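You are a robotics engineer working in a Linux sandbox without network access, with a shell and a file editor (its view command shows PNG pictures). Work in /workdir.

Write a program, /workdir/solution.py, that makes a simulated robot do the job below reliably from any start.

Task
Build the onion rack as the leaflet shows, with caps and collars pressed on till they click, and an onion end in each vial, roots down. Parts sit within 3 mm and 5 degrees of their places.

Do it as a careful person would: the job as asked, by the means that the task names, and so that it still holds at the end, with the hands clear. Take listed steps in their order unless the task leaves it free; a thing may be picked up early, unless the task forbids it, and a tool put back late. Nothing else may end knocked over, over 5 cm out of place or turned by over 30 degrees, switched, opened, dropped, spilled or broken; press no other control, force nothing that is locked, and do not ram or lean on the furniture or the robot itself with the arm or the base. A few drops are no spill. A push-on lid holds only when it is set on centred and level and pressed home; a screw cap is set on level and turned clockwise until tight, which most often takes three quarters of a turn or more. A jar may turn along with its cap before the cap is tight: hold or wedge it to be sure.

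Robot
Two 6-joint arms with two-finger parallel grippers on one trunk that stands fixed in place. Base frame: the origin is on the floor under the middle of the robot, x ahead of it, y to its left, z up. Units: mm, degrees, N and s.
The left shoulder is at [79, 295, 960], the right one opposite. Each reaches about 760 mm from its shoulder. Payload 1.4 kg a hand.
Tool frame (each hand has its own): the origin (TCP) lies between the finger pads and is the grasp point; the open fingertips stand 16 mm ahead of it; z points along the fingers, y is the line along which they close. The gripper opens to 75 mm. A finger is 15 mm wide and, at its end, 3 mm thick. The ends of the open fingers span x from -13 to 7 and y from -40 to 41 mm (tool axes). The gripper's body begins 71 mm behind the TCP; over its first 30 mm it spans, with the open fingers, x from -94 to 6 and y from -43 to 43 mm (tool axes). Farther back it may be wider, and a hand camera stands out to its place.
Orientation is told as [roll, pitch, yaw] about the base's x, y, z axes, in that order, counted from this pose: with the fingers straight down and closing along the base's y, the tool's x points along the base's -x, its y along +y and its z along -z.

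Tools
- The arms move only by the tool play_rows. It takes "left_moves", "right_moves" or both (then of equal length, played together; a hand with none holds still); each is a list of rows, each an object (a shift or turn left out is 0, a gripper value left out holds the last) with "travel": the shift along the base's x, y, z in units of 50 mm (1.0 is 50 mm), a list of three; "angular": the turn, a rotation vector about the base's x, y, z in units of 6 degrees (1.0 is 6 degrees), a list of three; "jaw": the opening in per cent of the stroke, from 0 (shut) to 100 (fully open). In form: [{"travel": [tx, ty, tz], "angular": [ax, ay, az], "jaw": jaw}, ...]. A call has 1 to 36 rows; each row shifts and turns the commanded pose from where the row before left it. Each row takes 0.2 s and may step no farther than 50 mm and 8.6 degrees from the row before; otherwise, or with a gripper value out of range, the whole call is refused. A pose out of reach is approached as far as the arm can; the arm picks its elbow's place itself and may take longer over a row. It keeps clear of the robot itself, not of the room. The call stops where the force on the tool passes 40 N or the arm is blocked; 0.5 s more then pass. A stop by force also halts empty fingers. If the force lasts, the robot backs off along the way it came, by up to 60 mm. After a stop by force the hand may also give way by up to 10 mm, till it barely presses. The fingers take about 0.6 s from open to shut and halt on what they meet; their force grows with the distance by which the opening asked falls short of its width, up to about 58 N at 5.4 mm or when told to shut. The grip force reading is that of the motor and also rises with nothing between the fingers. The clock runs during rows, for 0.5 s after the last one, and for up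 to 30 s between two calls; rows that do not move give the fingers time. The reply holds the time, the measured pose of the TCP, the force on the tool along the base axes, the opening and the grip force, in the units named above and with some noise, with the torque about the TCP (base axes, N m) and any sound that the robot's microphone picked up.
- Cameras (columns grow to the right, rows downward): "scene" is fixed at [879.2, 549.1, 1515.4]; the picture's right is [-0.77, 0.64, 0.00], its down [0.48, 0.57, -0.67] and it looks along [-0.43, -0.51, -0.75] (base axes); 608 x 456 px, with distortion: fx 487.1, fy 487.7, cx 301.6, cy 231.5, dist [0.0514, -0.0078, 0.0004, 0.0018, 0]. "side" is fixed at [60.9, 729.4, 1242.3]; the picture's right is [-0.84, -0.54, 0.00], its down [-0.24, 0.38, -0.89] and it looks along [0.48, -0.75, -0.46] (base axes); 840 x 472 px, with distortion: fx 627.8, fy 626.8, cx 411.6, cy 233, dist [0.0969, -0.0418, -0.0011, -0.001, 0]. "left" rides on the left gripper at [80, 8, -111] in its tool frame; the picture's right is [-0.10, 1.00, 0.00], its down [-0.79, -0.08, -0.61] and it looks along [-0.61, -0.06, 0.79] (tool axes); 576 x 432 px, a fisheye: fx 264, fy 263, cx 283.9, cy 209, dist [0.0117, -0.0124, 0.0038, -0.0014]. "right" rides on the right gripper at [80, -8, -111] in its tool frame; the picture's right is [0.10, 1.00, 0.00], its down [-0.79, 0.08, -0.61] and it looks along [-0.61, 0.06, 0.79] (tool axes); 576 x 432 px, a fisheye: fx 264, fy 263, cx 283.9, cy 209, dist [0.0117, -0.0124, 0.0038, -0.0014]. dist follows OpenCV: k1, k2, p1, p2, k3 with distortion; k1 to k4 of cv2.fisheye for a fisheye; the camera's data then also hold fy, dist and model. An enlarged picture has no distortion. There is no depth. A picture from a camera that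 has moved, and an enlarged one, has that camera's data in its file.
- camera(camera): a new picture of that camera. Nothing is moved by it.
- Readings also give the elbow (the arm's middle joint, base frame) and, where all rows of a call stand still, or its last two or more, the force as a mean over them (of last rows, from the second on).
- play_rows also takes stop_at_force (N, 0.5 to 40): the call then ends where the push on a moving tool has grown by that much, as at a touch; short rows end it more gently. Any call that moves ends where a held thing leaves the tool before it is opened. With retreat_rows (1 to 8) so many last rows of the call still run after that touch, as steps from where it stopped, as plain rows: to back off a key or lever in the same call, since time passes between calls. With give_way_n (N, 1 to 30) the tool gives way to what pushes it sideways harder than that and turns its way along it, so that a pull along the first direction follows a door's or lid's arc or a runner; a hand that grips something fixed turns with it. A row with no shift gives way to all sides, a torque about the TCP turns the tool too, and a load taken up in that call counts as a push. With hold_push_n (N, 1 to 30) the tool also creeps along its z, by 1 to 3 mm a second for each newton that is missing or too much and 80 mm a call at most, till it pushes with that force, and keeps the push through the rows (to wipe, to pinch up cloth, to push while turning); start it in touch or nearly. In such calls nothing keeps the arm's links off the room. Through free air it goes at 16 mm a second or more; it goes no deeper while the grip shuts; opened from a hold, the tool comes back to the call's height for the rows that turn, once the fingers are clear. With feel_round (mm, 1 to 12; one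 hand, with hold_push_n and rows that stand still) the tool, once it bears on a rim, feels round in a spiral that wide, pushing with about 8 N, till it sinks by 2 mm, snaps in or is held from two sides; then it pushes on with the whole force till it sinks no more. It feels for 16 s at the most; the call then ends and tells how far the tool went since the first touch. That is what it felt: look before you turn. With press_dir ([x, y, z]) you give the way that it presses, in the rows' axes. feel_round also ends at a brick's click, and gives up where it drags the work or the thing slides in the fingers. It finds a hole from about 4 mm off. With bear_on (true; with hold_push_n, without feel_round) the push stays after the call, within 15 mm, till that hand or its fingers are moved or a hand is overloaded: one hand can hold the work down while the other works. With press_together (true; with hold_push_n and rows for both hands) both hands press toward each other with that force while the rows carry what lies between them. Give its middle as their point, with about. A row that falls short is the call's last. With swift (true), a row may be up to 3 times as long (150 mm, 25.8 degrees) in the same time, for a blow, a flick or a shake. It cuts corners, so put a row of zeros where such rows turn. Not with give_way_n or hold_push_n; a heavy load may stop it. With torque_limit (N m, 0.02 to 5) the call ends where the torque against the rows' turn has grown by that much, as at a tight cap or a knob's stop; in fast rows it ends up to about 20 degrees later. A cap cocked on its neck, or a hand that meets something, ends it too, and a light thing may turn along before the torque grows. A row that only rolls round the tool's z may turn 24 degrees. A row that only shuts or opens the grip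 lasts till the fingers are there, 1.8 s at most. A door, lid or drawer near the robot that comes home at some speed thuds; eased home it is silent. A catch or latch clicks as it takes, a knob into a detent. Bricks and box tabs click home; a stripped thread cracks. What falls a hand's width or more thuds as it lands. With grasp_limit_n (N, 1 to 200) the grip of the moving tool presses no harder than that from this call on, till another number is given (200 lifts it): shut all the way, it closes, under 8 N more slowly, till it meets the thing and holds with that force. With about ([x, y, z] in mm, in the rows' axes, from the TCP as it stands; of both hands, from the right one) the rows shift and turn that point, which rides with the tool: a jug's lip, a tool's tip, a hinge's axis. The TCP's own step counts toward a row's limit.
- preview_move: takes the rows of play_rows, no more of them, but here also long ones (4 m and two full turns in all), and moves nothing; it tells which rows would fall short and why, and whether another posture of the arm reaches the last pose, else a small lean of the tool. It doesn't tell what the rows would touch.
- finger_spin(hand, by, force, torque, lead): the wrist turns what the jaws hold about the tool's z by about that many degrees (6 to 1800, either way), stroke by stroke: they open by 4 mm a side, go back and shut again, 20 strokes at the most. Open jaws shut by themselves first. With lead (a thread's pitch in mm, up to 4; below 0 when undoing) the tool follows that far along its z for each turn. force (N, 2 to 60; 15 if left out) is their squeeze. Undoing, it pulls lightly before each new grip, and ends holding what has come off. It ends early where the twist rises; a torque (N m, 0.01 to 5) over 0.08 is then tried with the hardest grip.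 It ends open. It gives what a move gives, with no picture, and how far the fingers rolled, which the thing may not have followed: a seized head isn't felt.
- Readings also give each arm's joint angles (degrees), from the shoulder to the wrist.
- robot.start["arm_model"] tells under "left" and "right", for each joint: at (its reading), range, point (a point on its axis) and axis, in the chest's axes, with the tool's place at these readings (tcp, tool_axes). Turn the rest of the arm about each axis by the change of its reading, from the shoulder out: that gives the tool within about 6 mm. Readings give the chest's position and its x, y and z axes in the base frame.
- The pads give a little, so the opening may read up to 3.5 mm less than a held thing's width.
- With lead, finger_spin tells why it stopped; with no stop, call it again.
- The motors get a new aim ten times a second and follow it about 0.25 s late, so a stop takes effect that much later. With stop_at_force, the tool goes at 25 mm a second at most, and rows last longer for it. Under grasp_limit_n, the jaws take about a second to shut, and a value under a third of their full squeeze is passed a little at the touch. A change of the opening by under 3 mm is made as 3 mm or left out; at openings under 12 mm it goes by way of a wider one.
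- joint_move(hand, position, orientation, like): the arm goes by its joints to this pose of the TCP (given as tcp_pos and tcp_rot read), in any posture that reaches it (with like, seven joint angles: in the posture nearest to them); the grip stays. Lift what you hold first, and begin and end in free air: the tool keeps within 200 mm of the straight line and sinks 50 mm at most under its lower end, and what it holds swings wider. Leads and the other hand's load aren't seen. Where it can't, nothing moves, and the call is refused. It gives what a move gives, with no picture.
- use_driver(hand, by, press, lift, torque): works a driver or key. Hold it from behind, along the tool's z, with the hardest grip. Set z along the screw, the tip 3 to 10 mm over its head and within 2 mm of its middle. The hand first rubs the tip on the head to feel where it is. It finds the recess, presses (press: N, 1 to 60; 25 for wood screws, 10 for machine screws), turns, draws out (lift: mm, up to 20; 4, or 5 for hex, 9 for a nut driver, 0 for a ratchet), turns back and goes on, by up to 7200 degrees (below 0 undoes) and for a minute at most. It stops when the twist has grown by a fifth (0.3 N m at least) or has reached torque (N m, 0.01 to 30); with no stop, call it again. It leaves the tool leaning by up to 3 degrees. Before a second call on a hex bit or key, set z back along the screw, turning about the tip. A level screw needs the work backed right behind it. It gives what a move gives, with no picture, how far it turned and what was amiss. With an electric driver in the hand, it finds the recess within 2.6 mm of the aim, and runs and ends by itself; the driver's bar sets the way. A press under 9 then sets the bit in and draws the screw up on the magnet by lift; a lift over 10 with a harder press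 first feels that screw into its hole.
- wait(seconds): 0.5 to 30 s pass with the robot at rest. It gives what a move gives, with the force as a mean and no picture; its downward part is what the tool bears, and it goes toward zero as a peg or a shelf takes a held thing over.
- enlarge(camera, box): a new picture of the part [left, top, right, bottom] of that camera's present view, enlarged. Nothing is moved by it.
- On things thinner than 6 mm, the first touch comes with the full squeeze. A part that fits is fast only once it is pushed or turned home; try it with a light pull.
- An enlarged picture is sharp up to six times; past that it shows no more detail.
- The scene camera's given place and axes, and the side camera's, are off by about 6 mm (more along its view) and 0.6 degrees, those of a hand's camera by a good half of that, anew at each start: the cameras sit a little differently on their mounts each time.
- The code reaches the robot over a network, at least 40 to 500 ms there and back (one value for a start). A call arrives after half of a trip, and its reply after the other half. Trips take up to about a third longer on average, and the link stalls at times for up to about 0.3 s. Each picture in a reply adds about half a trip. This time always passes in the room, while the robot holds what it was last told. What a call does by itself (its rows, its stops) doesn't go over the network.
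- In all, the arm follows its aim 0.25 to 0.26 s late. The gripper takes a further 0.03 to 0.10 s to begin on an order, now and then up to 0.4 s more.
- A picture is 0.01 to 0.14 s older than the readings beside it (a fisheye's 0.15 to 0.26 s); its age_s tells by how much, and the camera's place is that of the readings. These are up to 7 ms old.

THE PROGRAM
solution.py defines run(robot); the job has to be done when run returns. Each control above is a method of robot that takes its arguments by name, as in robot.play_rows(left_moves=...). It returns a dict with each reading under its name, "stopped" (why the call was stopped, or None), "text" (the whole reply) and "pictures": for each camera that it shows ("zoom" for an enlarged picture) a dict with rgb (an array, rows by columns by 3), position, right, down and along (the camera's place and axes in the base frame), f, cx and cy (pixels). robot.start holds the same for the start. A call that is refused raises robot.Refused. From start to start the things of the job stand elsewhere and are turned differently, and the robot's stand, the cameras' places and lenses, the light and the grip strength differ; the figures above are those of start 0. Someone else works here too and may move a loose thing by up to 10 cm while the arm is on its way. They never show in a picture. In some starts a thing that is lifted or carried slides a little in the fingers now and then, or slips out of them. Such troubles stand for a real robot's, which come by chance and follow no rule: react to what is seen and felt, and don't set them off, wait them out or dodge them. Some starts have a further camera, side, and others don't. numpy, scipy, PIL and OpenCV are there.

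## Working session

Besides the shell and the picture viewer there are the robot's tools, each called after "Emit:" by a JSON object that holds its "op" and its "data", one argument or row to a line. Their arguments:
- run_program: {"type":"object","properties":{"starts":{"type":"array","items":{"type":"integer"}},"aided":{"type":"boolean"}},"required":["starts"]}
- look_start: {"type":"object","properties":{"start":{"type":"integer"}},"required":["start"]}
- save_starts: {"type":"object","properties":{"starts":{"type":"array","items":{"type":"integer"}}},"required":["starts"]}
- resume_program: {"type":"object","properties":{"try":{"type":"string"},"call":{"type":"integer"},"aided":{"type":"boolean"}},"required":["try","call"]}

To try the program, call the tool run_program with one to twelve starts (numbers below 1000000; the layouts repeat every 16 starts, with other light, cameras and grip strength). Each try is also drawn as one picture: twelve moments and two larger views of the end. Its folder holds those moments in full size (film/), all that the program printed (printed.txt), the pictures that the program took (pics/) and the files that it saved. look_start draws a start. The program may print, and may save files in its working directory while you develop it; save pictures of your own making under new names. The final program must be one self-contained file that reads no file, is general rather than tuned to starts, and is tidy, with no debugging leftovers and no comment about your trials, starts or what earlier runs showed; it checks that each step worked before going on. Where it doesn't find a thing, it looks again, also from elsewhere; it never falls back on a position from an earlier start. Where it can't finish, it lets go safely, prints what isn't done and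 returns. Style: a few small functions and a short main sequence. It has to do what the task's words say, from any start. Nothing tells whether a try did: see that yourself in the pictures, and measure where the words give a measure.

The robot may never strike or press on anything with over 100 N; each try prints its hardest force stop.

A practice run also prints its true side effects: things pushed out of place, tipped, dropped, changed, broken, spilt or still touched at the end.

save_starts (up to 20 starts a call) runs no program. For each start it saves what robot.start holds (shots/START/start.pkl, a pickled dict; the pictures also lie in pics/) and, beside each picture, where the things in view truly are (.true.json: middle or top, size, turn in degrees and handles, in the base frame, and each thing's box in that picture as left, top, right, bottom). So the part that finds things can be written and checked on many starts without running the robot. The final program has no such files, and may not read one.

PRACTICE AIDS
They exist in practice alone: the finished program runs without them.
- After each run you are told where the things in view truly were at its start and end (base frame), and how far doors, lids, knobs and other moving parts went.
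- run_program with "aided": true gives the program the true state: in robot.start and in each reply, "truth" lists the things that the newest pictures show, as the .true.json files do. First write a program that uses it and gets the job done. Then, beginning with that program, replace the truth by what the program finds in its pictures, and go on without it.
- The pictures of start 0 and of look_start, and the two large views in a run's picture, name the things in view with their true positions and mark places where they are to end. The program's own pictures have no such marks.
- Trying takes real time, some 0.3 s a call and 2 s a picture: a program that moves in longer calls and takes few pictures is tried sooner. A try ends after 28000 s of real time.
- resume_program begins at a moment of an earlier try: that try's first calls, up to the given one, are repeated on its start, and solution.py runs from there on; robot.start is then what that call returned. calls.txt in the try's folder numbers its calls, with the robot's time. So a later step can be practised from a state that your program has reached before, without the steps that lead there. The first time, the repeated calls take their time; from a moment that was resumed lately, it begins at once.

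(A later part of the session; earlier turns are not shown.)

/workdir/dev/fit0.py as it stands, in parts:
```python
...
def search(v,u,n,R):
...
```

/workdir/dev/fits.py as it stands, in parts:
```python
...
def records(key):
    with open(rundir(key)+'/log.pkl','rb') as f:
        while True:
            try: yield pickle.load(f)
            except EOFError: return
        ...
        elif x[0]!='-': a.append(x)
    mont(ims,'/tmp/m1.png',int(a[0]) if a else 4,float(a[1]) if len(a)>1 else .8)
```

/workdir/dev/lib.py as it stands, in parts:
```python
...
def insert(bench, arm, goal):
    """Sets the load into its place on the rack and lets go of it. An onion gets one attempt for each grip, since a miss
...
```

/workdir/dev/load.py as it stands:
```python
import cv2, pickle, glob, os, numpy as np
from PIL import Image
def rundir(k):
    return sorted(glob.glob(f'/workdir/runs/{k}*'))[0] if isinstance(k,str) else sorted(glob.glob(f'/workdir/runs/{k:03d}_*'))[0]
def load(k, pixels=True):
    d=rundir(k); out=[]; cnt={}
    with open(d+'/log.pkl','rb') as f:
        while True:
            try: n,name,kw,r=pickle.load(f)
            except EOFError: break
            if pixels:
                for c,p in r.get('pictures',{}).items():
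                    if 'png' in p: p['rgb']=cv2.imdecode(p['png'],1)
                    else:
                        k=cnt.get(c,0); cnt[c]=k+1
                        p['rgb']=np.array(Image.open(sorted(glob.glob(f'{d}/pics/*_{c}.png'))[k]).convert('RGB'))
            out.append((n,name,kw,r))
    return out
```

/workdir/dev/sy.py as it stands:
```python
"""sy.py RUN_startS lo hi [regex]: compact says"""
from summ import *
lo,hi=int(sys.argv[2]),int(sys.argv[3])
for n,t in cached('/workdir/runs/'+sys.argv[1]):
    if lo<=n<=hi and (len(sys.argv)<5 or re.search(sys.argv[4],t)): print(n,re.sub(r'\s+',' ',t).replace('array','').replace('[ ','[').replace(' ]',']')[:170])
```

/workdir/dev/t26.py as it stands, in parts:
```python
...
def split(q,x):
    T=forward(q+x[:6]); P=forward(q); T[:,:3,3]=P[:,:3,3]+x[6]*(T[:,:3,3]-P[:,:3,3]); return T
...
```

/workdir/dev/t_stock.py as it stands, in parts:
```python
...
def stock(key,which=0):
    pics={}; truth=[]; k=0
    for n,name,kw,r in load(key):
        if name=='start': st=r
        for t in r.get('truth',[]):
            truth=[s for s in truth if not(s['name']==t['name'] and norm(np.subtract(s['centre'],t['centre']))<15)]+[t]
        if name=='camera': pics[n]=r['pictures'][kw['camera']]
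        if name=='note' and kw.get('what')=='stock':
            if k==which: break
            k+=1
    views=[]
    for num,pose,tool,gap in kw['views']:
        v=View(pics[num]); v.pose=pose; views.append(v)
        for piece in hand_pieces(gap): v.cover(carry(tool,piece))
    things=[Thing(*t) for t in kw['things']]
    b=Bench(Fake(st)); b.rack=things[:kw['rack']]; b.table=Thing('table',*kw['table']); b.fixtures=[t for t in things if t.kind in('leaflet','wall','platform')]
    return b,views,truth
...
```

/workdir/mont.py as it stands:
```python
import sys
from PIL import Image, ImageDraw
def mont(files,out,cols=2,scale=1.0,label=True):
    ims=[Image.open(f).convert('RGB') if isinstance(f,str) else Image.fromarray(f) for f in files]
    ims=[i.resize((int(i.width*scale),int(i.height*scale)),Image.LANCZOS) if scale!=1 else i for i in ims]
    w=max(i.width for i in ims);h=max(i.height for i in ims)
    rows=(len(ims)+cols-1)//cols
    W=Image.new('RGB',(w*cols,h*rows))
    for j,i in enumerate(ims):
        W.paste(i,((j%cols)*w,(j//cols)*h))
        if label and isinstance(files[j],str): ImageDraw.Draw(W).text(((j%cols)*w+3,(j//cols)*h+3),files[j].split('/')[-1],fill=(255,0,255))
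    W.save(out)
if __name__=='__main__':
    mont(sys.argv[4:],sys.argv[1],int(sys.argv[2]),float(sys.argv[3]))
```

Emit:
{"op": "run_program", "data": {
  "starts": [322,327,332,333,334,335,321,323,324,325,326,329],
  "aided": true
}}

```text
start 322: the program ran to its end; ended at 1200 s after 558 calls; force stops 0; side effects: none; picture: runs/045_start322/film.png
truly, at the start (base frame, mm): slate base middle [457.0, -144.0, 754.0], turned 85.0 degrees; square post middle [415.0, 172.0, 780.0], turned -16.0 degrees; square post middle [657.0, 204.0, 780.0], turned 155.0 degrees; vial rail middle [574.0, -146.0, 758.0], turned -96.0 degrees; growing vial middle [377.0, 249.0, 784.0], turned 163.0 degrees; green onion end middle [554.0, -363.0, 759.0], turned -75.0 degrees; growing vial middle [486.0, 166.0, 784.0], turned -72.0 degrees; green onion end middle [564.0, -402.0, 759.0], turned -75.0 degrees; growing vial middle [525.0, 242.0, 784.0], turned -104.0 degrees; green onion end middle [574.0, -440.0, 759.0], turned -75.0 degrees; growing vial middle [399.0, 74.0, 784.0], turned -79.0 degrees; green onion end middle [584.0, -479.0, 759.0], turned -75.0 degrees; post cap middle [660.0, 130.0, 749.0], turned 124.0 degrees; post cap middle [556.0, 65.0, 749.0], turned -47.0 degrees; vial collar middle [335.0, -198.0, 749.0], turned -135.0 degrees; vial collar middle [308.0, -380.0, 749.0], turned 105.0 degrees
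truly, at the end (base frame, mm): slate base middle [457.0, -144.0, 754.0], turned 85.0 degrees; square post middle [469.0, -13.0, 794.0], turned -5.0 degrees; square post middle [444.0, -276.0, 794.0], turned 85.0 degrees; vial rail middle [456.0, -144.0, 818.0], turned -95.0 degrees; growing vial middle [449.0, -228.0, 798.0], turned 142.0 degrees; green onion end middle [462.0, -59.0, 827.0], turned -110.0 degrees; growing vial middle [459.0, -116.0, 798.0], turned -109.0 degrees; green onion end middle [458.0, -115.0, 826.0], turned -92.0 degrees; growing vial middle [464.0, -61.0, 798.0], turned -151.0 degrees; green onion end middle [455.0, -171.0, 826.0], turned -110.0 degrees; growing vial middle [454.0, -172.0, 798.0], turned -113.0 degrees; green onion end middle [451.0, -227.0, 827.0], turned -144.0 degrees; post cap middle [444.0, -276.0, 833.0], turned 70.0 degrees; post cap middle [469.0, -13.0, 833.0], turned -52.0 degrees; vial collar middle [464.0, -61.0, 845.0], turned -121.0 degrees; vial collar middle [454.0, -172.0, 845.0], turned 160.0 degrees
Looking again: the onion does not go into its place.
The rack is built.

start 327: the program ran to its end; ended at 1527 s after 670 calls; force stops 0; side effects: none; picture: runs/045_start327/film.png
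truly, at the start (base frame, mm): slate base middle [459.0, 18.0, 754.0], turned -100.0 degrees; square post middle [303.0, 427.0, 780.0], turned 153.0 degrees; square post middle [408.0, 215.0, 780.0], turned -46.0 degrees; vial rail middle [589.0, 2.0, 758.0], turned -83.0 degrees; growing vial middle [350.0, 266.0, 784.0], turned -59.0 degrees; green onion end middle [538.0, -208.0, 759.0], turned -90.0 degrees; growing vial middle [427.0, 294.0, 784.0], turned -64.0 degrees; green onion end middle [538.0, -248.0, 759.0], turned -90.0 degrees; growing vial middle [489.0, 414.0, 784.0], turned -113.0 degrees; green onion end middle [538.0, -288.0, 759.0], turned -90.0 degrees; growing vial middle [636.0, 208.0, 784.0], turned 46.0 degrees; green onion end middle [538.0, -328.0, 759.0], turned -90.0 degrees; post cap middle [554.0, 214.0, 749.0], turned 92.0 degrees; post cap middle [705.0, 283.0, 749.0], turned 160.0 degrees; vial collar middle [387.0, -403.0, 749.0], turned -17.0 degrees; vial collar middle [366.0, -263.0, 749.0], turned -101.0 degrees
truly, at the end (base frame, mm): slate base middle [458.0, 18.0, 754.0], turned -100.0 degrees; square post middle [436.0, -111.0, 794.0], turned 170.0 degrees; square post middle [482.0, 149.0, 794.0], turned -10.0 degrees; vial rail middle [459.0, 19.0, 818.0], turned -100.0 degrees; growing vial middle [454.0, -9.0, 798.0], turned -81.0 degrees; green onion end middle [538.0, -208.0, 759.0], turned -90.0 degrees; growing vial middle [473.0, 101.0, 798.0], turned -105.0 degrees; green onion end middle [538.0, -248.0, 759.0], turned -90.0 degrees; growing vial middle [501.0, 329.0, 756.0], turned -171.0 degrees; green onion end middle [538.0, -288.0, 759.0], turned -90.0 degrees; growing vial middle [445.0, -64.0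, 798.0], turned -4.0 degrees; green onion end middle [538.0, -328.0, 759.0], turned -90.0 degrees; post cap middle [482.0, 149.0, 833.0], turned 73.0 degrees; post cap middle [436.0, -111.0, 833.0], turned 111.0 degrees; vial collar middle [387.0, -403.0, 749.0], turned -17.0 degrees; vial collar middle [366.0, -263.0, 749.0], turned -101.0 degrees
Looking again: the vial slipped out of the fingers.
Looking again: no loose vial is to be seen.
Looking again: no loose vial is to be seen.
Looking again: no loose vial is to be seen.
Looking again: no loose vial is to be seen.
Looking again: no loose vial is to be seen.
Looking again: no loose vial is to be seen.
Looking again: no loose vial is to be seen.
Looking again: no loose vial is to be seen.
Looking again: no loose vial is to be seen.
Looking again: no loose vial is to be seen.
Looking again: no loose vial is to be seen.
Looking again: the vial is not where it was seen.
Looking again: no loose vial is to be seen.
Not done, because not every vial could be put in. Still to be put in: 1 x vial, 4 x collar, 4 x onion.

start 332: the program ran to its end; ended at 1427 s after 591 calls; force stops 0; side effects: none; picture: runs/045_start332/film.png
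truly, at the start (base frame, mm): slate base middle [506.0, -56.0, 754.0], turned -88.0 degrees; square post middle [418.0, -6.0, 780.0], turned 107.0 degrees; square post middle [502.0, 235.0, 780.0], turned -7.0 degrees; vial rail middle [622.0, -103.0, 758.0], turned -87.0 degrees; growing vial middle [350.0, 284.0, 784.0], turned -72.0 degrees; green onion end middle [455.0, -295.0, 759.0], turned -69.0 degrees; growing vial middle [387.0, 176.0, 784.0], turned -87.0 degrees; green onion end middle [469.0, -332.0, 759.0], turned -69.0 degrees; growing vial middle [472.0, 294.0, 784.0], turned -67.0 degrees; green onion end middle [484.0, -369.0, 759.0], turned -69.0 degrees; growing vial middle [495.0, 167.0, 784.0], turned 152.0 degrees; green onion end middle [498.0, -407.0, 759.0], turned -69.0 degrees; post cap middle [558.0, 135.0, 749.0], turned 157.0 degrees; post cap middle [634.0, 119.0, 749.0], turned -161.0 degrees; vial collar middle [346.0, -30.0, 749.0], turned -88.0 degrees; vial collar middle [654.0, -373.0, 749.0], turned 135.0 degrees
truly, at the end (base frame, mm): slate base middle [506.0, -56.0, 754.0], turned -88.0 degrees; square post middle [511.0, -188.0, 794.0], turned 92.0 degrees; square post middle [500.0, 76.0, 794.0], turned 2.0 degrees; vial rail middle [506.0, -57.0, 818.0], turned -88.0 degrees; growing vial middle [509.0, -141.0, 798.0], turned -101.0 degrees; green onion end middle [508.0, -85.0, 826.0], turned -97.0 degrees; growing vial middle [507.0, -84.0, 798.0], turned -105.0 degrees; green onion end middle [502.0, 28.0, 826.0], turned -66.0 degrees; growing vial middle [504.0, -28.0, 798.0], turned -103.0 degrees; green onion end middle [509.0, -139.0, 826.0], turned -66.0 degrees; growing vial middle [502.0, 28.0, 798.0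], turned 137.0 degrees; green onion end middle [504.0, -25.0, 827.0], turned -74.0 degrees; post cap middle [500.0, 76.0, 833.0], turned 117.0 degrees; post cap middle [511.0, -188.0, 833.0], turned -168.0 degrees; vial collar middle [502.0, 28.0, 845.0], turned -65.0 degrees; vial collar middle [504.0, -28.0, 845.0], turned 174.0 degrees
Looking again: the onion does not go into its place.
Looking again: the right arm was stopped on its way.
The rack is built.

start 333: the program ran to its end; ended at 1461 s after 688 calls; force stops 0; side effects: none; picture: runs/045_start333/film.png
truly, at the start (base frame, mm): slate base middle [513.0, -101.0, 754.0], turned 78.0 degrees; square post middle [570.0, 195.0, 780.0], turned -35.0 degrees; square post middle [674.0, 234.0, 780.0], turned 151.0 degrees; vial rail middle [671.0, -71.0, 758.0], turned -90.0 degrees; growing vial middle [395.0, 319.0, 784.0], turned -87.0 degrees; green onion end middle [552.0, -335.0, 759.0], turned -96.0 degrees; growing vial middle [497.0, 116.0, 784.0], turned -60.0 degrees; green onion end middle [548.0, -375.0, 759.0], turned -96.0 degrees; growing vial middle [481.0, 268.0, 784.0], turned -176.0 degrees; green onion end middle [544.0, -414.0, 759.0], turned -96.0 degrees; growing vial middle [500.0, 208.0, 784.0], turned 67.0 degrees; green onion end middle [539.0, -454.0, 759.0], turned -96.0 degrees; post cap middle [650.0, 168.0, 749.0], turned -51.0 degrees; post cap middle [634.0, 115.0, 749.0], turned 92.0 degrees; vial collar middle [426.0, -461.0, 749.0], turned -14.0 degrees; vial collar middle [392.0, -235.0, 749.0], turned 102.0 degrees
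truly, at the end (base frame, mm): slate base middle [513.0, -101.0, 754.0], turned 78.0 degrees; square post middle [542.0, 29.0, 794.0], turned -12.0 degrees; square post middle [486.0, -229.0, 794.0], turned 168.0 degrees; vial rail middle [514.0, -100.0, 818.0], turned -102.0 degrees; growing vial middle [496.0, -183.0, 798.0], turned -85.0 degrees; green onion end middle [520.0, -73.0, 827.0], turned -65.0 degrees; growing vial middle [531.0, -18.0, 798.0], turned -64.0 degrees; green onion end middle [496.0, -183.0, 827.0], turned -55.0 degrees; growing vial middle [508.0, -128.0, 798.0], turned 143.0 degrees; green onion end middle [508.0, -127.0, 826.0], turned -134.0 degrees; growing vial middle [519.0, -73.0, 798.0], turned 45.0 degrees; green onion end middle [530.0, -18.0, 826.0], turned -88.0 degrees; post cap middle [486.0, -229.0, 833.0], turned -63.0 degrees; post cap middle [542.0, 29.0, 833.0], turned 79.0 degrees; vial collar middle [496.0, -183.0, 845.0], turned 31.0 degrees; vial collar middle [519.0, -73.0, 845.0], turned 133.0 degrees
Looking again: the rail slipped out of the fingers.
Looking again: the onion does not go into its place.
Looking again: the onion is not where it was seen.
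Looking again: the left arm was stopped on its way.
The rack is built.

start 334: the program ran to its end; ended at 1126 s after 581 calls; force stops 0; side effects: none; picture: runs/045_start334/film.png
truly, at the start (base frame, mm): slate base middle [462.0, -95.0, 754.0], turned 95.0 degrees; square post middle [527.0, 219.0, 780.0], turned -2.0 degrees; square post middle [368.0, 40.0, 780.0], turned 171.0 degrees; vial rail middle [638.0, -103.0, 758.0], turned -89.0 degrees; growing vial middle [356.0, 309.0, 784.0], turned 100.0 degrees; green onion end middle [524.0, -336.0, 759.0], turned -124.0 degrees; growing vial middle [335.0, 125.0, 784.0], turned -64.0 degrees; green onion end middle [502.0, -370.0, 759.0], turned -124.0 degrees; growing vial middle [385.0, 247.0, 784.0], turned -82.0 degrees; green onion end middle [479.0, -403.0, 759.0], turned -124.0 degrees; growing vial middle [497.0, 124.0, 784.0], turned -168.0 degrees; green onion end middle [457.0, -436.0, 759.0], turned -124.0 degrees; post cap middle [544.0, 115.0, 749.0], turned 90.0 degrees; post cap middle [635.0, 148.0, 749.0], turned 133.0 degrees; vial collar middle [349.0, -241.0, 749.0], turned 19.0 degrees; vial collar middle [325.0, -486.0, 749.0], turned 158.0 degrees
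truly, at the end (base frame, mm): slate base middle [462.0, -95.0, 754.0], turned 95.0 degrees; square post middle [450.0, 36.0, 794.0], turned 5.0 degrees; square post middle [474.0, -227.0, 794.0], turned 95.0 degrees; vial rail middle [462.0, -96.0, 818.0], turned -85.0 degrees; growing vial middle [470.0, -179.0, 798.0], turned 34.0 degrees; green onion end middle [466.0, -124.0, 826.0], turned -57.0 degrees; growing vial middle [465.0, -123.0, 798.0], turned -92.0 degrees; green onion end middle [459.0, -67.0, 826.0], turned -36.0 degrees; growing vial middle [460.0, -67.0, 798.0], turned -119.0 degrees; green onion end middle [456.0, -13.0, 826.0], turned -102.0 degrees; growing vial middle [455.0, -12.0, 798.0], turned 158.0 degrees; green onion end middle [471.0, -180.0, 826.0], turned -35.0 degrees; post cap middle [474.0, -227.0, 833.0], turned 46.0 degrees; post cap middle [450.0, 36.0, 833.0], turned 118.0 degrees; vial collar middle [465.0, -123.0, 845.0], turned 36.0 degrees; vial collar middle [470.0, -179.0, 845.0], turned -156.0 degrees
Looking again: the collar is not where it was seen.
Looking again: the onion does not go into its place.
The rack is built.

start 335: the program ran to its end; ended at 1275 s after 550 calls; force stops 0; side effects: none; picture: runs/045_start335/film.png
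truly, at the start (base frame, mm): slate base middle [449.0, -111.0, 754.0], turned 77.0 degrees; square post middle [351.0, 92.0, 780.0], turned 55.0 degrees; square post middle [615.0, 200.0, 780.0], turned 76.0 degrees; vial rail middle [625.0, -96.0, 758.0], turned -92.0 degrees; growing vial middle [360.0, 248.0, 784.0], turned 162.0 degrees; green onion end middle [541.0, -391.0, 759.0], turned -79.0 degrees; growing vial middle [393.0, 183.0, 784.0], turned -104.0 degrees; green onion end middle [549.0, -430.0, 759.0], turned -79.0 degrees; growing vial middle [516.0, 233.0, 784.0], turned -60.0 degrees; green onion end middle [557.0, -469.0, 759.0], turned -79.0 degrees; growing vial middle [464.0, 146.0, 784.0], turned -70.0 degrees; green onion end middle [565.0, -509.0, 759.0], turned -79.0 degrees; post cap middle [630.0, 108.0, 749.0], turned 34.0 degrees; post cap middle [560.0, 70.0, 749.0], turned 113.0 degrees; vial collar middle [419.0, -535.0, 749.0], turned 55.0 degrees; vial collar middle [365.0, -369.0, 749.0], turned -68.0 degrees
truly, at the end (base frame, mm): slate base middle [449.0, -111.0, 754.0], turned 77.0 degrees; square post middle [419.0, -239.0, 794.0], turned -13.0 degrees; square post middle [479.0, 18.0, 794.0], turned 77.0 degrees; vial rail middle [449.0, -110.0, 818.0], turned -103.0 degrees; growing vial middle [430.0, -193.0, 798.0], turned 149.0 degrees; green onion end middle [470.0, -29.0, 826.0], turned -99.0 degrees; growing vial middle [443.0, -138.0, 798.0], turned -140.0 degrees; green onion end middle [454.0, -82.0, 826.0], turned -95.0 degrees; growing vial middle [455.0, -83.0, 798.0], turned -90.0 degrees; green onion end middle [441.0, -139.0, 827.0], turned -108.0 degrees; growing vial middle [468.0, -29.0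, 798.0], turned -95.0 degrees; green onion end middle [431.0, -192.0, 826.0], turned -151.0 degrees; post cap middle [419.0, -239.0, 833.0], turned 11.0 degrees; post cap middle [479.0, 18.0, 833.0], turned 90.0 degrees; vial collar middle [430.0, -193.0, 845.0], turned 101.0 degrees; vial collar middle [455.0, -83.0, 845.0], turned -29.0 degrees
Looking again: the onion does not go into its place.
The rack is built.

start 321: the program ran to its end; ended at 1089 s after 533 calls; force stops 0; side effects: none; picture: runs/045_start321/film.png
truly, at the start (base frame, mm): slate base middle [424.0, -93.0, 754.0], turned -92.0 degrees; square post middle [339.0, 47.0, 780.0], turned 41.0 degrees; square post middle [731.0, 236.0, 780.0], turned -31.0 degrees; vial rail middle [573.0, -65.0, 758.0], turned -83.0 degrees; growing vial middle [282.0, 286.0, 784.0], turned 29.0 degrees; green onion end middle [451.0, -315.0, 759.0], turned -70.0 degrees; growing vial middle [375.0, 158.0, 784.0], turned -76.0 degrees; green onion end middle [465.0, -352.0, 759.0], turned -70.0 degrees; growing vial middle [310.0, 207.0, 784.0], turned -112.0 degrees; green onion end middle [478.0, -390.0, 759.0], turned -70.0 degrees; growing vial middle [466.0, 192.0, 784.0], turned -117.0 degrees; green onion end middle [492.0, -427.0, 759.0], turned -70.0 degrees; post cap middle [500.0, 96.0, 749.0], turned 82.0 degrees; post cap middle [592.0, 151.0, 749.0], turned -53.0 degrees; vial collar middle [476.0, -536.0, 749.0], turned 23.0 degrees; vial collar middle [603.0, -314.0, 749.0], turned -73.0 degrees
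truly, at the end (base frame, mm): slate base middle [424.0, -93.0, 754.0], turned -92.0 degrees; square post middle [419.0, -225.0, 794.0], turned -2.0 degrees; square post middle [428.0, 39.0, 794.0], turned -2.0 degrees; vial rail middle [424.0, -93.0, 818.0], turned -92.0 degrees; growing vial middle [421.0, -177.0, 798.0], turned 17.0 degrees; green onion end middle [427.0, -10.0, 826.0], turned -96.0 degrees; growing vial middle [425.0, -64.0, 798.0], turned -102.0 degrees; green onion end middle [426.0, -65.0, 826.0], turned -101.0 degrees; growing vial middle [424.0, -121.0, 798.0], turned -148.0 degrees; green onion end middle [422.0, -177.0, 826.0], turned -13.0 degrees; growing vial middle [427.0, -9.0, 798.0], turned -146.0 degrees; green onion end middle [425.0, -121.0, 826.0], turned -115.0 degrees; post cap middle [428.0, 39.0, 833.0], turned 61.0 degrees; post cap middle [419.0, -225.0, 833.0], turned -105.0 degrees; vial collar middle [424.0, -121.0, 845.0], turned 154.0 degrees; vial collar middle [425.0, -64.0, 845.0], turned -39.0 degrees
Looking again: the onion does not go into its place.
The rack is built.

start 323: the program ran to its end; ended at 1468 s after 676 calls; force stops 0; side effects: none; picture: runs/045_start323/film.png
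truly, at the start (base frame, mm): slate base middle [483.0, -128.0, 754.0], turned -92.0 degrees; square post middle [401.0, -80.0, 780.0], turned 170.0 degrees; square post middle [650.0, 217.0, 780.0], turned 99.0 degrees; vial rail middle [611.0, -86.0, 758.0], turned 94.0 degrees; growing vial middle [351.0, 276.0, 784.0], turned -133.0 degrees; green onion end middle [588.0, -384.0, 759.0], turned -91.0 degrees; growing vial middle [355.0, 56.0, 784.0], turned -64.0 degrees; green onion end middle [587.0, -424.0, 759.0], turned -91.0 degrees; growing vial middle [390.0, 163.0, 784.0], turned 159.0 degrees; green onion end middle [586.0, -464.0, 759.0], turned -91.0 degrees; growing vial middle [452.0, 159.0, 784.0], turned 176.0 degrees; green onion end middle [585.0, -504.0, 759.0], turned -91.0 degrees; post cap middle [523.0, 117.0, 749.0], turned 87.0 degrees; post cap middle [707.0, 156.0, 749.0], turned 95.0 degrees; vial collar middle [474.0, -534.0, 749.0], turned -103.0 degrees; vial collar middle [461.0, -407.0, 749.0], turned -41.0 degrees
truly, at the end (base frame, mm): slate base middle [483.0, -128.0, 754.0], turned -92.0 degrees; square post middle [479.0, -259.0, 794.0], turned 178.0 degrees; square post middle [488.0, 5.0, 794.0], turned 88.0 degrees; vial rail middle [483.0, -127.0, 818.0], turned 88.0 degrees; growing vial middle [481.0, -212.0, 798.0], turned 174.0 degrees; green onion end middle [483.0, -158.0, 826.0], turned -150.0 degrees; growing vial middle [483.0, -156.0, 798.0], turned -93.0 degrees; green onion end middle [480.0, -210.0, 827.0], turned -140.0 degrees; growing vial middle [485.0, -100.0, 798.0], turned 142.0 degrees; green onion end middle [485.0, -44.0, 827.0], turned -128.0 degrees; growing vial middle [487.0, -44.0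, 798.0], turned 158.0 degrees; green onion end middle [485.0, -102.0, 826.0], turned -122.0 degrees; post cap middle [488.0, 5.0, 833.0], turned 95.0 degrees; post cap middle [479.0, -259.0, 833.0], turned 54.0 degrees; vial collar middle [483.0, -156.0, 845.0], turned -57.0 degrees; vial collar middle [487.0, -43.0, 845.0], turned 8.0 degrees
Looking again: the onion does not go into its place.
Looking again: the onion slipped out of the fingers.
Looking again: the onion slipped out of the fingers.
The rack is built.

start 324: the program ran to its end; ended at 1155 s after 544 calls; force stops 0; side effects: none; picture: runs/045_start324/film.png
truly, at the start (base frame, mm): slate base middle [420.0, -120.0, 754.0], turned -88.0 degrees; square post middle [480.0, 180.0, 780.0], turned -178.0 degrees; square post middle [465.0, 245.0, 780.0], turned 133.0 degrees; vial rail middle [567.0, -196.0, 758.0], turned -80.0 degrees; growing vial middle [281.0, 253.0, 784.0], turned -83.0 degrees; green onion end middle [498.0, -406.0, 759.0], turned -82.0 degrees; growing vial middle [327.0, 195.0, 784.0], turned -31.0 degrees; green onion end middle [503.0, -446.0, 759.0], turned -82.0 degrees; growing vial middle [400.0, 199.0, 784.0], turned -60.0 degrees; green onion end middle [508.0, -486.0, 759.0], turned -82.0 degrees; growing vial middle [531.0, 29.0, 784.0], turned -163.0 degrees; green onion end middle [514.0, -525.0, 759.0], turned -82.0 degrees; post cap middle [501.0, 113.0, 749.0], turned 58.0 degrees; post cap middle [569.0, 177.0, 749.0], turned -16.0 degrees; vial collar middle [305.0, -256.0, 749.0], turned 63.0 degrees; vial collar middle [292.0, -347.0, 749.0], turned 12.0 degrees
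truly, at the end (base frame, mm): slate base middle [420.0, -120.0, 754.0], turned -88.0 degrees; square post middle [415.0, 13.0, 794.0], turned 92.0 degrees; square post middle [424.0, -251.0, 794.0], turned 92.0 degrees; vial rail middle [419.0, -120.0, 818.0], turned -88.0 degrees; growing vial middle [423.0, -204.0, 798.0], turned -122.0 degrees; green onion end middle [417.0, -35.0, 826.0], turned -104.0 degrees; growing vial middle [420.0, -147.0, 798.0], turned -63.0 degrees; green onion end middle [421.0, -203.0, 827.0], turned -139.0 degrees; growing vial middle [417.0, -36.0, 798.0], turned -94.0 degrees; green onion end middle [421.0, -146.0, 826.0], turned -120.0 degrees; growing vial middle [419.0, -91.0, 798.0], turned 178.0 degrees; green onion end middle [418.0, -94.0, 827.0], turned -120.0 degrees; post cap middle [424.0, -251.0, 833.0], turned 40.0 degrees; post cap middle [415.0, 13.0, 833.0], turned -43.0 degrees; vial collar middle [417.0, -36.0, 845.0], turned 86.0 degrees; vial collar middle [420.0, -147.0, 845.0], turned 65.0 degrees
Looking again: the onion does not go into its place.
The rack is built.

start 325: the program ran to its end; ended at 1337 s after 610 calls; force stops 0; side effects: none; picture: runs/045_start325/film.png
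truly, at the start (base frame, mm): slate base middle [553.0, -55.0, 754.0], turned -96.0 degrees; square post middle [365.0, 12.0, 780.0], turned -158.0 degrees; square post middle [401.0, 169.0, 780.0], turned -149.0 degrees; vial rail middle [669.0, -17.0, 758.0], turned -86.0 degrees; growing vial middle [433.0, 358.0, 784.0], turned -54.0 degrees; green onion end middle [588.0, -259.0, 759.0], turned -90.0 degrees; growing vial middle [457.0, 268.0, 784.0], turned -100.0 degrees; green onion end middle [588.0, -299.0, 759.0], turned -90.0 degrees; growing vial middle [530.0, 283.0, 784.0], turned -86.0 degrees; green onion end middle [588.0, -339.0, 759.0], turned -90.0 degrees; growing vial middle [624.0, 252.0, 784.0], turned 49.0 degrees; green onion end middle [588.0, -379.0, 759.0], turned -90.0 degrees; post cap middle [550.0, 173.0, 749.0], turned -147.0 degrees; post cap middle [616.0, 178.0, 749.0], turned -44.0 degrees; vial collar middle [443.0, -176.0, 749.0], turned -137.0 degrees; vial collar middle [629.0, -486.0, 749.0], turned -112.0 degrees
truly, at the end (base frame, mm): slate base middle [553.0, -55.0, 754.0], turned -96.0 degrees; square post middle [539.0, -186.0, 794.0], turned 174.0 degrees; square post middle [567.0, 76.0, 794.0], turned -96.0 degrees; vial rail middle [554.0, -55.0, 818.0], turned -96.0 degrees; growing vial middle [545.0, -139.0, 798.0], turned -73.0 degrees; green onion end middle [545.0, -139.0, 826.0], turned -80.0 degrees; growing vial middle [551.0, -83.0, 798.0], turned -128.0 degrees; green onion end middle [560.0, 28.0, 827.0], turned -74.0 degrees; growing vial middle [562.0, 29.0, 798.0], turned -119.0 degrees; green onion end middle [551.0, -82.0, 826.0], turned -73.0 degrees; growing vial middle [556.0, -27.0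, 798.0], turned 18.0 degrees; green onion end middle [555.0, -27.0, 826.0], turned -65.0 degrees; post cap middle [567.0, 76.0, 833.0], turned -163.0 degrees; post cap middle [539.0, -186.0, 833.0], turned -79.0 degrees; vial collar middle [556.0, -27.0, 845.0], turned -113.0 degrees; vial collar middle [562.0, 29.0, 845.0], turned -29.0 degrees
Looking again: the onion does not go into its place.
The rack is built.

start 326: the program ran to its end; ended at 2067 s after 914 calls; force stops 0; side effects: none; picture: runs/045_start326/film.png
truly, at the start (base frame, mm): slate base middle [451.0, -42.0, 754.0], turned -83.0 degrees; square post middle [529.0, 159.0, 780.0], turned 46.0 degrees; square post middle [345.0, 71.0, 780.0], turned -121.0 degrees; vial rail middle [577.0, -88.0, 758.0], turned -96.0 degrees; growing vial middle [278.0, 288.0, 784.0], turned -142.0 degrees; green onion end middle [497.0, -314.0, 759.0], turned -84.0 degrees; growing vial middle [325.0, 212.0, 784.0], turned -78.0 degrees; green onion end middle [502.0, -354.0, 759.0], turned -84.0 degrees; growing vial middle [456.0, 304.0, 784.0], turned -88.0 degrees; green onion end middle [506.0, -394.0, 759.0], turned -84.0 degrees; growing vial middle [303.0, 133.0, 784.0], turned -45.0 degrees; green onion end middle [511.0, -433.0, 759.0], turned -84.0 degrees; post cap middle [453.0, 228.0, 749.0], turned -61.0 degrees; post cap middle [544.0, 226.0, 749.0], turned -143.0 degrees; vial collar middle [402.0, -246.0, 749.0], turned 5.0 degrees; vial collar middle [348.0, -58.0, 749.0], turned 44.0 degrees
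truly, at the end (base frame, mm): slate base middle [451.0, -42.0, 754.0], turned -83.0 degrees; square post middle [434.0, 88.0, 794.0], turned 97.0 degrees; square post middle [468.0, -174.0, 794.0], turned -173.0 degrees; vial rail middle [451.0, -43.0, 818.0], turned -83.0 degrees; growing vial middle [462.0, -126.0, 798.0], turned -174.0 degrees; green onion end middle [442.0, 41.0, 827.0], turned -66.0 degrees; growing vial middle [447.0, -15.0, 798.0], turned -92.0 degrees; green onion end middle [448.0, -14.0, 826.0], turned -29.0 degrees; growing vial middle [441.0, 40.0, 798.0], turned -118.0 degrees; green onion end middle [455.0, -70.0, 826.0], turned -116.0 degrees; growing vial middle [455.0, -71.0, 798.0], turned -76.0 degrees; green onion end middle [535.0, -42.0, 746.0], turned -5.0 degrees; post cap middle [468.0, -174.0, 833.0], turned -92.0 degrees; post cap middle [434.0, 88.0, 833.0], turned -156.0 degrees; vial collar middle [462.0, -126.0, 845.0], turned 42.0 degrees; vial collar middle [441.0, 40.0, 845.0], turned 72.0 degrees
Looking again: the collar is not where it was seen.
Looking again: the onion does not go into its place.
Looking again: the onion slipped out of the fingers.
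Looking again: no hand can take the next onion to its place.
Looking again: no hand can take the next onion to its place.
Looking again: no hand can take the next onion to its place.
Looking again: no hand can take the next onion to its place.
Looking again: no hand can take the next onion to its place.
Looking again: no hand can take the next onion to its place.
Looking again: no hand can take the next onion to its place.
Looking again: no hand can take the next onion to its place.
Looking again: no hand can take the next onion to its place.
Looking again: no hand can take the next onion to its place.
Looking again: no hand can take the next onion to its place.
Looking again: no hand can take the next onion to its place.
Looking again: no hand can take the next onion to its place.
Not done, because not every onion could be put in. Still to be put in: 1 x onion.

start 329: the program ran to its end; ended at 1193 s after 528 calls; force stops 0; side effects: none; picture: runs/045_start329/film.png
truly, at the start (base frame, mm): slate base middle [410.0, 12.0, 754.0], turned -89.0 degrees; square post middle [782.0, 214.0, 780.0], turned 64.0 degrees; square post middle [545.0, 228.0, 780.0], turned -36.0 degrees; vial rail middle [565.0, 34.0, 758.0], turned -87.0 degrees; growing vial middle [287.0, 384.0, 784.0], turned -91.0 degrees; green onion end middle [459.0, -205.0, 759.0], turned -72.0 degrees; growing vial middle [301.0, 250.0, 784.0], turned 63.0 degrees; green onion end middle [472.0, -243.0, 759.0], turned -72.0 degrees; growing vial middle [437.0, 373.0, 784.0], turned -23.0 degrees; green onion end middle [484.0, -281.0, 759.0], turned -72.0 degrees; growing vial middle [415.0, 297.0, 784.0], turned -151.0 degrees; green onion end middle [497.0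, -319.0, 759.0], turned -72.0 degrees; post cap middle [496.0, 178.0, 749.0], turned -68.0 degrees; post cap middle [638.0, 257.0, 749.0], turned -152.0 degrees; vial collar middle [528.0, -408.0, 749.0], turned 177.0 degrees; vial collar middle [312.0, 81.0, 749.0], turned -81.0 degrees
truly, at the end (base frame, mm): slate base middle [410.0, 12.0, 754.0], turned -89.0 degrees; square post middle [412.0, -120.0, 794.0], turned 1.0 degrees; square post middle [407.0, 144.0, 794.0], turned 1.0 degrees; vial rail middle [410.0, 12.0, 818.0], turned -89.0 degrees; growing vial middle [411.0, -72.0, 798.0], turned -170.0 degrees; green onion end middle [407.0, 96.0, 826.0], turned -64.0 degrees; growing vial middle [411.0, -16.0, 798.0], turned 2.0 degrees; green onion end middle [410.0, -73.0, 826.0], turned -31.0 degrees; growing vial middle [410.0, 40.0, 798.0], turned -70.0 degrees; green onion end middle [410.0, 42.0, 826.0], turned -42.0 degrees; growing vial middle [408.0, 97.0, 798.0], turned 168.0 degrees; green onion end middle [410.0, -15.0, 826.0], turned -103.0 degrees; post cap middle [407.0, 144.0, 833.0], turned -78.0 degrees; post cap middle [412.0, -120.0, 833.0], turned 170.0 degrees; vial collar middle [411.0, -72.0, 845.0], turned -142.0 degrees; vial collar middle [411.0, -16.0, 845.0], turned -120.0 degrees
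Looking again: the onion does not go into its place.
The rack is built.
```

```bash
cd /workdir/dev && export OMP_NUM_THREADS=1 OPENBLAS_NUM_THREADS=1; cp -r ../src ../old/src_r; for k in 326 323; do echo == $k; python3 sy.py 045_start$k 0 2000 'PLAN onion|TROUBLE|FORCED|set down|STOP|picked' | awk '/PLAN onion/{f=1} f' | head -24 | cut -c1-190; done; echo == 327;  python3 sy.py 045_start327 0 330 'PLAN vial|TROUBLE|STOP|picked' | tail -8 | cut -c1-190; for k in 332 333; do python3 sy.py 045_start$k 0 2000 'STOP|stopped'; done
```

```text
== 326
370 PLAN onion right final [502 -313 758] -> [442 42 758] cost 8.8 pitch -9>81 hold [-8.8 1.5 73.4] t=702 cpu 3
378  picked: moved [-1. -0.6 2.] share 0.90 gap 10.1 load [2. 0. 2.7] true (([0.1, 1.4, -1.1]), 90)
392 PLAN onion right final [511 -393 758] -> [449 -14 757] cost 9.5 pitch -6>84 hold [-8.8 1.6 72.9] t=741 cpu 2
400  picked: moved [-0.9 -0.6 2.1] share 0.86 gap 10.4 load [-1.5 0. -1.] true (([4.7, 1.3, -2.7]), 91)
406 FORCED MISS 1
411 TROUBLE the onion does not go into its place
461  set down onion load 0.85 [-0.2 -0. 0.1 0.1 0. -0.1] true (([1.2, -0.6, 0.6]), 91)
461 PLAN onion right final [506 -352 758] -> [449 -13 758] cost 9.7 pitch -6>84 hold [-8.8 1.6 72.9] t=886 cpu 2
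469  picked: moved [-0.7 -1.4 1.] share 0.88 gap 10.5 load [-0.8 0. -0.4] true (([1.3, 1.6, -2.2]), 90)
483 PLAN onion right final [354 -213 745] -> [455 -68 758] cost 10.8 pitch -18>72 hold [-12.4 0. 76.] t=924 cpu 2
491  picked: moved [0.9 0.3 1.6] share 0.82 gap 10.4 load [1. 0. 0.3] true (([-0.4, 0.4, -1.9]), 90)
505 PLAN onion right final [517 -432 758] -> [464 -127 757] cost 11.1 pitch -3>87 hold [-8.9 1.6 72.5] t=966 cpu 1
513  picked: moved [-1.5 -1.3 2.2] share 0.87 gap 9.7 load [0.8 0. 1.9] true (([1.3, -3. , -12.3]), 73)
523 STOP stopped in row 11 (right hand): the held thing left the tool
523 TROUBLE the onion slipped out of the fingers
553 TROUBLE no hand can take the next onion to its place
583 TROUBLE no hand can take the next onion to its place
613 TROUBLE no hand can take the next onion to its place
643 TROUBLE no hand can take the next onion to its place
673 TROUBLE no hand can take the next onion to its place
703 TROUBLE no hand can take the next onion to its place
733 TROUBLE no hand can take the next onion to its place
763 TROUBLE no hand can take the next onion to its place
793 TROUBLE no hand can take the next onion to its place
== 323
334 PLAN onion right relay [591 -384 758] -> [355 85 748] cost 3.2 pitch 21>21 hold [-10.7 0. 67.9] t=658 cpu 18
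342  picked: moved [-3.7 -0.2 0.4] share 0.73 gap 10.5 load [-3.7 0. -1.1] true (([3.1, 0.2, -1.2]), 91)
350  set down onion load 0.73 [-1.4 0.7 0.8 -0.6 -0.2 0.6] true (([-2.7, 1.7, -0.5]), 91)
350 PLAN onion left final [414 118 745] -> [484 -155 758] cost 9.3 pitch -18>72 hold [-12.4 0. 76.] t=407 cpu 2
359  picked: moved [-2. 1.2 0.4] share 0.89 gap 10.2 load [0.2 0. 1.1] true (([-0.5, 0.6, -1.4]), 91)
373 PLAN onion right relay [592 -423 758] -> [355 85 748] cost 3.2 pitch 21>21 hold [-10.7 0. 67.9] t=717 cpu 18
382  picked: moved [-3.8 0.5 0.2] share 0.73 gap 10.5 load [-1.7 0. 0.8] true (([2.9, 2.6, 0.2]), 91)
391  set down onion load 0.72 [-0.7 0.4 0.3 -0. -0.4 0.1] true (([-4.8, 1.9, -0.5]), 91)
391 PLAN onion left final [414 118 745] -> [484 -97 758] cost 9.3 pitch -18>72 hold [-12.4 0. 76.] t=781 cpu 2
400  picked: moved [-2.7 -0.1 0.5] share 0.89 gap 10.5 load [-0. 0. 1.2] true (([-2.3, 1.1, -1.3]), 91)
406 FORCED MISS -1
411 TROUBLE the onion does not go into its place
461  set down onion load 0.66 [2. 0.2 1.2 -0.3 -0. -0.] true (([0.7, -3.6, 0.6]), 91)
461 PLAN onion left final [408 175 745] -> [481 -211 758] cost 9.3 pitch -18>72 hold [-12.4 0. 76.] t=969 cpu 2
469 STOP stopped in row 8 (left hand): the held thing left the tool; 
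469 TROUBLE the onion slipped out of the fingers
498 PLAN onion left final [412 171 745] -> [482 -210 758] cost 12.2 pitch -0>90 hold [-11.5 0. 72.] t=1023 cpu 2
507 STOP stopped in row 7 (left hand): the held thing left the tool; 
507 TROUBLE the onion slipped out of the fingers
536 PLAN onion left final [418 167 745] -> [482 -210 758] cost 15.6 pitch -21>69 hold [-12.1 0. 76.7] t=1107 cpu 2
545  picked: moved [-2.9 4.2 -0.6] share 0.88 gap 10.2 load [-3.4 0. 3.2] true (([-0.7, 0.6, 0.4]), 91)
559 PLAN onion right relay [592 -462 758] -> [355 85 748] cost 3.4 pitch 21>21 hold [-10.6 1.9 67.9] t=1138 cpu 17
569  picked: moved [-5. 0.8 0.8] share 0.80 gap 10.2 load [0.3 0. -1.5] true (([0.9, 4.2, -1.3]), 91)
578  set down onion load 0.72 [0.3 0.3 1.2 -0. -0.4 0.] true (([-0.6, 7.7, 0.5]), 91)
== 327
194 TROUBLE the vial slipped out of the fingers
235 PLAN vial left final [349 263 783] -> [461 45 754] cost 4.3 pitch 3>3 hold [-0.4 0. 87.] t=432 cpu 1
244  picked: moved [0.8 -0.1 0.7] share 0.87 gap 30.9 load [-0.1 0. -0.5] true (([-2. , 2.1, -1.5]), 1)
272 PLAN vial right final [461 44 797] -> [451 -7 754] cost 4.9 pitch 24>24 hold [-2.1 -2.5 91.3] t=488 cpu 1
281  picked: moved [0.2 0.6 -0.7] share 0.93 gap 30.6 load [-1.5 0. -0.8] true (([-1. , 2.1, 0.7]), 1)
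293 PLAN vial left final [638 206 783] -> [444 -65 754] cost 4.5 pitch 30>30 hold [-3.9 0.7 90.9] t=584 cpu 1
302  picked: moved [-3. -0.2 -0.] share 0.84 gap 30.8 load [3. 0. 1.8] true (([-0.8, 4.3, -1.2]), 1)
314 TROUBLE no loose vial is to be seen
435 STOP short
435 TROUBLE the right arm was stopped on its way
113 STOP stopped in row 5 (right hand): the held thing left the tool;
590 STOP short
590 TROUBLE the left arm was stopped on its way
```

```bash
cd /workdir/dev && export OMP_NUM_THREADS=1 OPENBLAS_NUM_THREADS=1 && cat > t94.py <<'E'
"""onion picks: gap and grip force at closing and after the lift, and what came of it"""
import sys,glob,pickle,os,re,numpy as np
def scan(d):
    c=d+'/onion.pkl'
    if os.path.exists(c): return pickle.load(open(c,'rb'))
    R=[]; cur=None
    with open(d+'/log.pkl','rb') as f:
        while True:
            try: n,name,kw,r=pickle.load(f)
            except Exception: break
            if name=='note' and kw.get('what')=='say':
                t=kw['text']
                if t.startswith('PLAN'):
                    w=t.split(); cur=None
                    if w[1]=='onion': cur=dict(key=d.split('/')[-1],n=n,side=w[2],plan=t,g=[],ev='',tilt=None); R.append(cur)
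                elif cur is None: continue
                elif 'picked' in t:
                    m=re.search(r'true \(array\(\[(.*?)\]\), (\d+)',t)
                    if m: cur['tilt']=int(m.group(2)); cur['d']=m.group(1)
                elif 'TROUBLE' in t: cur['ev']+='S' if 'slipped' in t else 'T'; cur=None
                elif 'CHECK' in t or 'set down' in t: cur=None
            elif name=='play_rows' and cur is not None and ('grasp_limit_n' in kw or cur['g']) and len(cur['g'])<4:
                s=cur['side']; cur['g'].append((r[s+'_finger_gap'],r[s+'_grip_force'],kw.get(s+'_moves',[{}])[-1].get('jaw')))
    pickle.dump(R,open(c,'wb')); return R
R=[]
for d in sorted(glob.glob('/workdir/runs/0[2-9]*')):
    k=int(d.split('/')[-1][:3])
    if os.path.exists(d+'/log.pkl') and (k in (22,23,27,28,29,32,35) or k>=42): R+=[r for r in scan(d) if r['g']]
F=np.array([r['g'][0][1] for r in R]); print(len(R),np.histogram(F,[0,2,4,6,8,10,13,16,20,30,45,99]))
for r in R:
    if 'S' in r['ev'] or r['tilt'] and abs(r['tilt']-90)>3: print(r['key'],r['n'],r['ev'],re.search(r'\[.*?\]',r['plan']).group(0),re.search(r'pitch \S+',r['plan']).group(0),r['tilt'],[(a,b) for a,b,c in r['g']])
E
timeout 560 python3 t94.py | cut -c1-220
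```

```text
541 (array([  2,   0,   3,  20, 153, 191,  18,   0, 136,  18,   0]), array([ 0,  2,  4,  6,  8, 10, 13, 16, 20, 30, 45, 99]))
022_start55 388 S [ 537 -290  758] pitch 3>93 90 [(10.1, 9.4), (10.1, 9.2), (8.4, 0.1)]
022_start61 400 S [ 552 -338  758] pitch 21>21 None [(9.8, 27.8), (8.4, 0.1)]
022_start63 370 S [ 549 -434  758] pitch -3>87 90 [(9.8, 4.0), (9.8, 4.1), (9.8, 3.5), (9.8, 3.8)]
023_start78 469  [ 528 -337  758] pitch -6>84 83 [(10.1, 24.1), (10.1, 17.8), (10.1, 17.8), (10.1, 17.5)]
035_start181 527  [ 424 -366  745] pitch -18>72 85 [(10.4, 12.1), (10.2, 11.1), (10.2, 11.3), (10.2, 11.2)]
042_start272 563 S [ 623 -416  758] pitch 3>93 89 [(10.1, 9.2), (10.1, 9.2), (10.1, 9.1), (10.1, 9.4)]
045_start323 461 S [408 175 745] pitch -18>72 None [(10.2, 11.5), (9.5, 0.1)]
045_start323 498 S [412 171 745] pitch -0>90 None [(10.2, 10.8), (8.2, 0.1)]
045_start326 505 S [ 517 -432  758] pitch -3>87 73 [(10.4, 10.1), (9.7, 6.1), (9.7, 5.7), (9.7, 5.5)]
```

```bash
cd /workdir/dev && export OMP_NUM_THREADS=1 OPENBLAS_NUM_THREADS=1 && cat t_stock.py && cat dbg.py | head -60 && python3 fits.py 045_start326:1 >/dev/null 2>&1; python3 - <<'E'
import sys; sys.path.insert(0,'/workdir/dev')
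from fits import *
ims=[]
for n,name,kw,r in records('045_start326'):
    if name=='camera' and 524<=n<=553:
        p=list(r['pictures'].values())[0]; im=cv2.imdecode(p['png'],1); cv2.putText(im,str(n),(4,20),0,.7,(255,0,255),2); ims.append(im)
    if n>553: break
mont(ims[:12],'/tmp/m1.png',4,.7); print(len(ims))
E
```

```text
"""t_stock.py RUN_startS...: redo the first take_stock and fit_base of a logged run, compare with the truth"""
from dbg import *
import time,lib
KINDS={'slate base':'base','square post':'post','vial rail':'rail','growing vial':'vial','green onion end':'onion','post cap':'cap','vial collar':'collar'}
def stock(key,which=0):
    pics={}; truth=[]; k=0
    for n,name,kw,r in load(key):
        if name=='start': st=r
        for t in r.get('truth',[]):
            truth=[s for s in truth if not(s['name']==t['name'] and norm(np.subtract(s['centre'],t['centre']))<15)]+[t]
        if name=='camera': pics[n]=r['pictures'][kw['camera']]
        if name=='note' and kw.get('what')=='stock':
            if k==which: break
            k+=1
    views=[]
    for num,pose,tool,gap in kw['views']:
        v=View(pics[num]); v.pose=pose; views.append(v)
        for piece in hand_pieces(gap): v.cover(carry(tool,piece))
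    things=[Thing(*t) for t in kw['things']]
    b=Bench(Fake(st)); b.rack=things[:kw['rack']]; b.table=Thing('table',*kw['table']); b.fixtures=[t for t in things if t.kind in('leaflet','wall','platform')]
    return b,views,truth
if __name__=='__main__':
  for key in sys.argv[1:]:
    b,views,truth=stock(key); t0=time.time(); b.table=find_table(views,[*b.rack,b.fixtures[1]])
    sh=[fit_base(v,[b.rack[0].pose])[0] for v in views]; t1=time.time()
    print(key,'base',' '.join('%.0f'%(100*s) for s in sh),'%.0fs'%(t1-t0))
    B=[t for t in truth if t['name']=='slate base'][0]; B=shift(*B['centre'][:2],740)@turn('z',B['yaw'])
    if B[:3,0]@b.rack[0].pose[:3,0]<0: B=B@turn('z',180)
    W=b.rack[0].pose@inv(B); log=[]; c0=lib.confirm; cand0=lib.candidates; cm={}
    def cand(*a):
        r=cand0(*a); cm.update({p:m for m,p in r}); return r
    def conf(v,p,o):
        s=c0(v,p,o); log.append((p,s)); return s
    lib.confirm=conf; lib.candidates=cand; take_stock(b,views); lib.confirm=c0; lib.candidates=cand0
    for kind in SEATS:
        T=[(carry(W,[t['centre']])[0],t['yaw']+yaw_of(W)) for t in truth if KINDS[t['name']]==kind]; o=[]
        for p,s in log:
            if p.kind==kind:
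                c,y=min(T,key=lambda t:norm(t[0]-p.middle)); d=norm((c-p.middle)[:2])
                o.append('%s%.0fx%.0f:%s'%('+' if p in b.loose else '-',100*cm[p],100*s,('%.0f'%d+('/%.0f'%wrap(yaw_of(p.pose)-y,90) if kind=='post' else '')) if d<30 else 'X'))
        print('  ',kind,*o,end=';')
    print(' %.0fs'%(time.time()-t1),flush=True)
"""Offline helpers."""
import sys; sys.path[:0]=['/workdir','/workdir/dev']
from lib import *
from load import load
from mont import mont
np.set_printoptions(precision=2,suppress=True,linewidth=170)
def draw(view,things,others=(),col=(255,0,0),img=None,s=1):
    if img is None:
        img=cv2.resize(view.rgb,None,fx=s,fy=s,interpolation=cv2.INTER_CUBIC)
    pts,_,_=visible_edges(view,things,others)
    for u,v in (view.project(pts)+.5)*s-.5:
        cv2.circle(img,(int(round(u)),int(round(v))),0 if s*view.focal[0]<500 else 1,col,-1)
    return img
class Fake:
    def __init__(s,start): s.start=start
def tpose(t,h):
    return shift(np.array(t['centre'])-[0,0,h/2])@turn('z',t.get('turn',0))
def survey_of(key):
    """views with calibrated poses, base, arms, truth moved into the program's world"""
    L=load(key); st=L[0][3]; arms={s:Arm(Fake(st),s) for s in('left','right')}; views=[]; truth=[]
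    pics={'left':[],'right':[]}
    for n,name,kw,r in L:
        for t in r.get('truth',[]):
            if not any(t['name']==s['name'] and t['centre']==s['centre'] for s in truth): truth.append(t)
        if name=="play_rows":
            a=arms["left" if "left_moves" in kw else "right"]; a.reply=r; m=a.joints(a.reading); a.q=np.clip(a.q,m-PLAY,m+PLAY)
        if name=="camera": r["pictures"][kw["camera"]]["state"]=(arms[kw["camera"]].reply,arms[kw["camera"]].q)
        if name=='camera': pics[kw['camera']].append(r['pictures'][kw['camera']])
        if name=='note' and kw.get('what')=='cal':
            a=arms[kw['side']]; a.zero,a.flex,a.mount,a.foot=kw['zero'],kw['flex'],kw['mount'],kw['foot']; base=kw['base']
            for p in pics[kw['side']]:
                a.reply,a.q=p["state"]; v=a.view(p); v.side=a.side; views.append(v)
    b=[t for t in truth if t['name']=='slate base'][0]
    B=shift(*b['centre'][:2],740)@turn('z',b['yaw'])
    if B[:3,0]@base[:3,0]<0: B=B@turn('z',180)
    W=base@inv(B)
    kinds={'slate base':'base','square post':'post','vial rail':'rail','growing vial':'vial','green onion end':'onion','post cap':'cap','vial collar':'collar'}
    things=[]
    for t in truth:
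        k=kinds[t['name']]; h=SHAPES[k][-1][4]
        P=W@shift(t['centre'])@turn('z',t['yaw'])
        if k=='onion': P=P@turn('x',-90)
        things.append(Thing(k,P@shift(0,0,-h/2)))
    return views,base,arms,things
def trace(key,side,first=0,last=10**9):
    """commanded (accumulated) and read joint angles per call"""
    L=load(key,pixels=False); a=Arm(Fake({**L[0][3],'pictures':load_start_pics(key)}),side); aim=a.reading; out=[]
    for n,name,kw,r in L[1:]:
        if name=='play_rows' and side+'_moves' in kw:
            path=[]
            for row in kw[side+'_moves']:
                aim=displaced(aim,np.r_[np.array(row.get('travel',[0,0,0]))*50,np.array(row.get('angular',[0,0,0]))*6]); path.append(a.joints(aim))
            a.reply=r
            if first<=n<=last: out.append((n,np.array(path),a.joints(a.reading),r,kw))
            if r['stopped']: aim=a.reading
        elif name=='note' and first<=n<=last: out.append((n,None,None,None,kw))
    return out
def load_start_pics(key):
    import pickle,load as _l
    r=pickle.load(open(_l.rundir(key)+'/log.pkl','rb'))[3]
14
```

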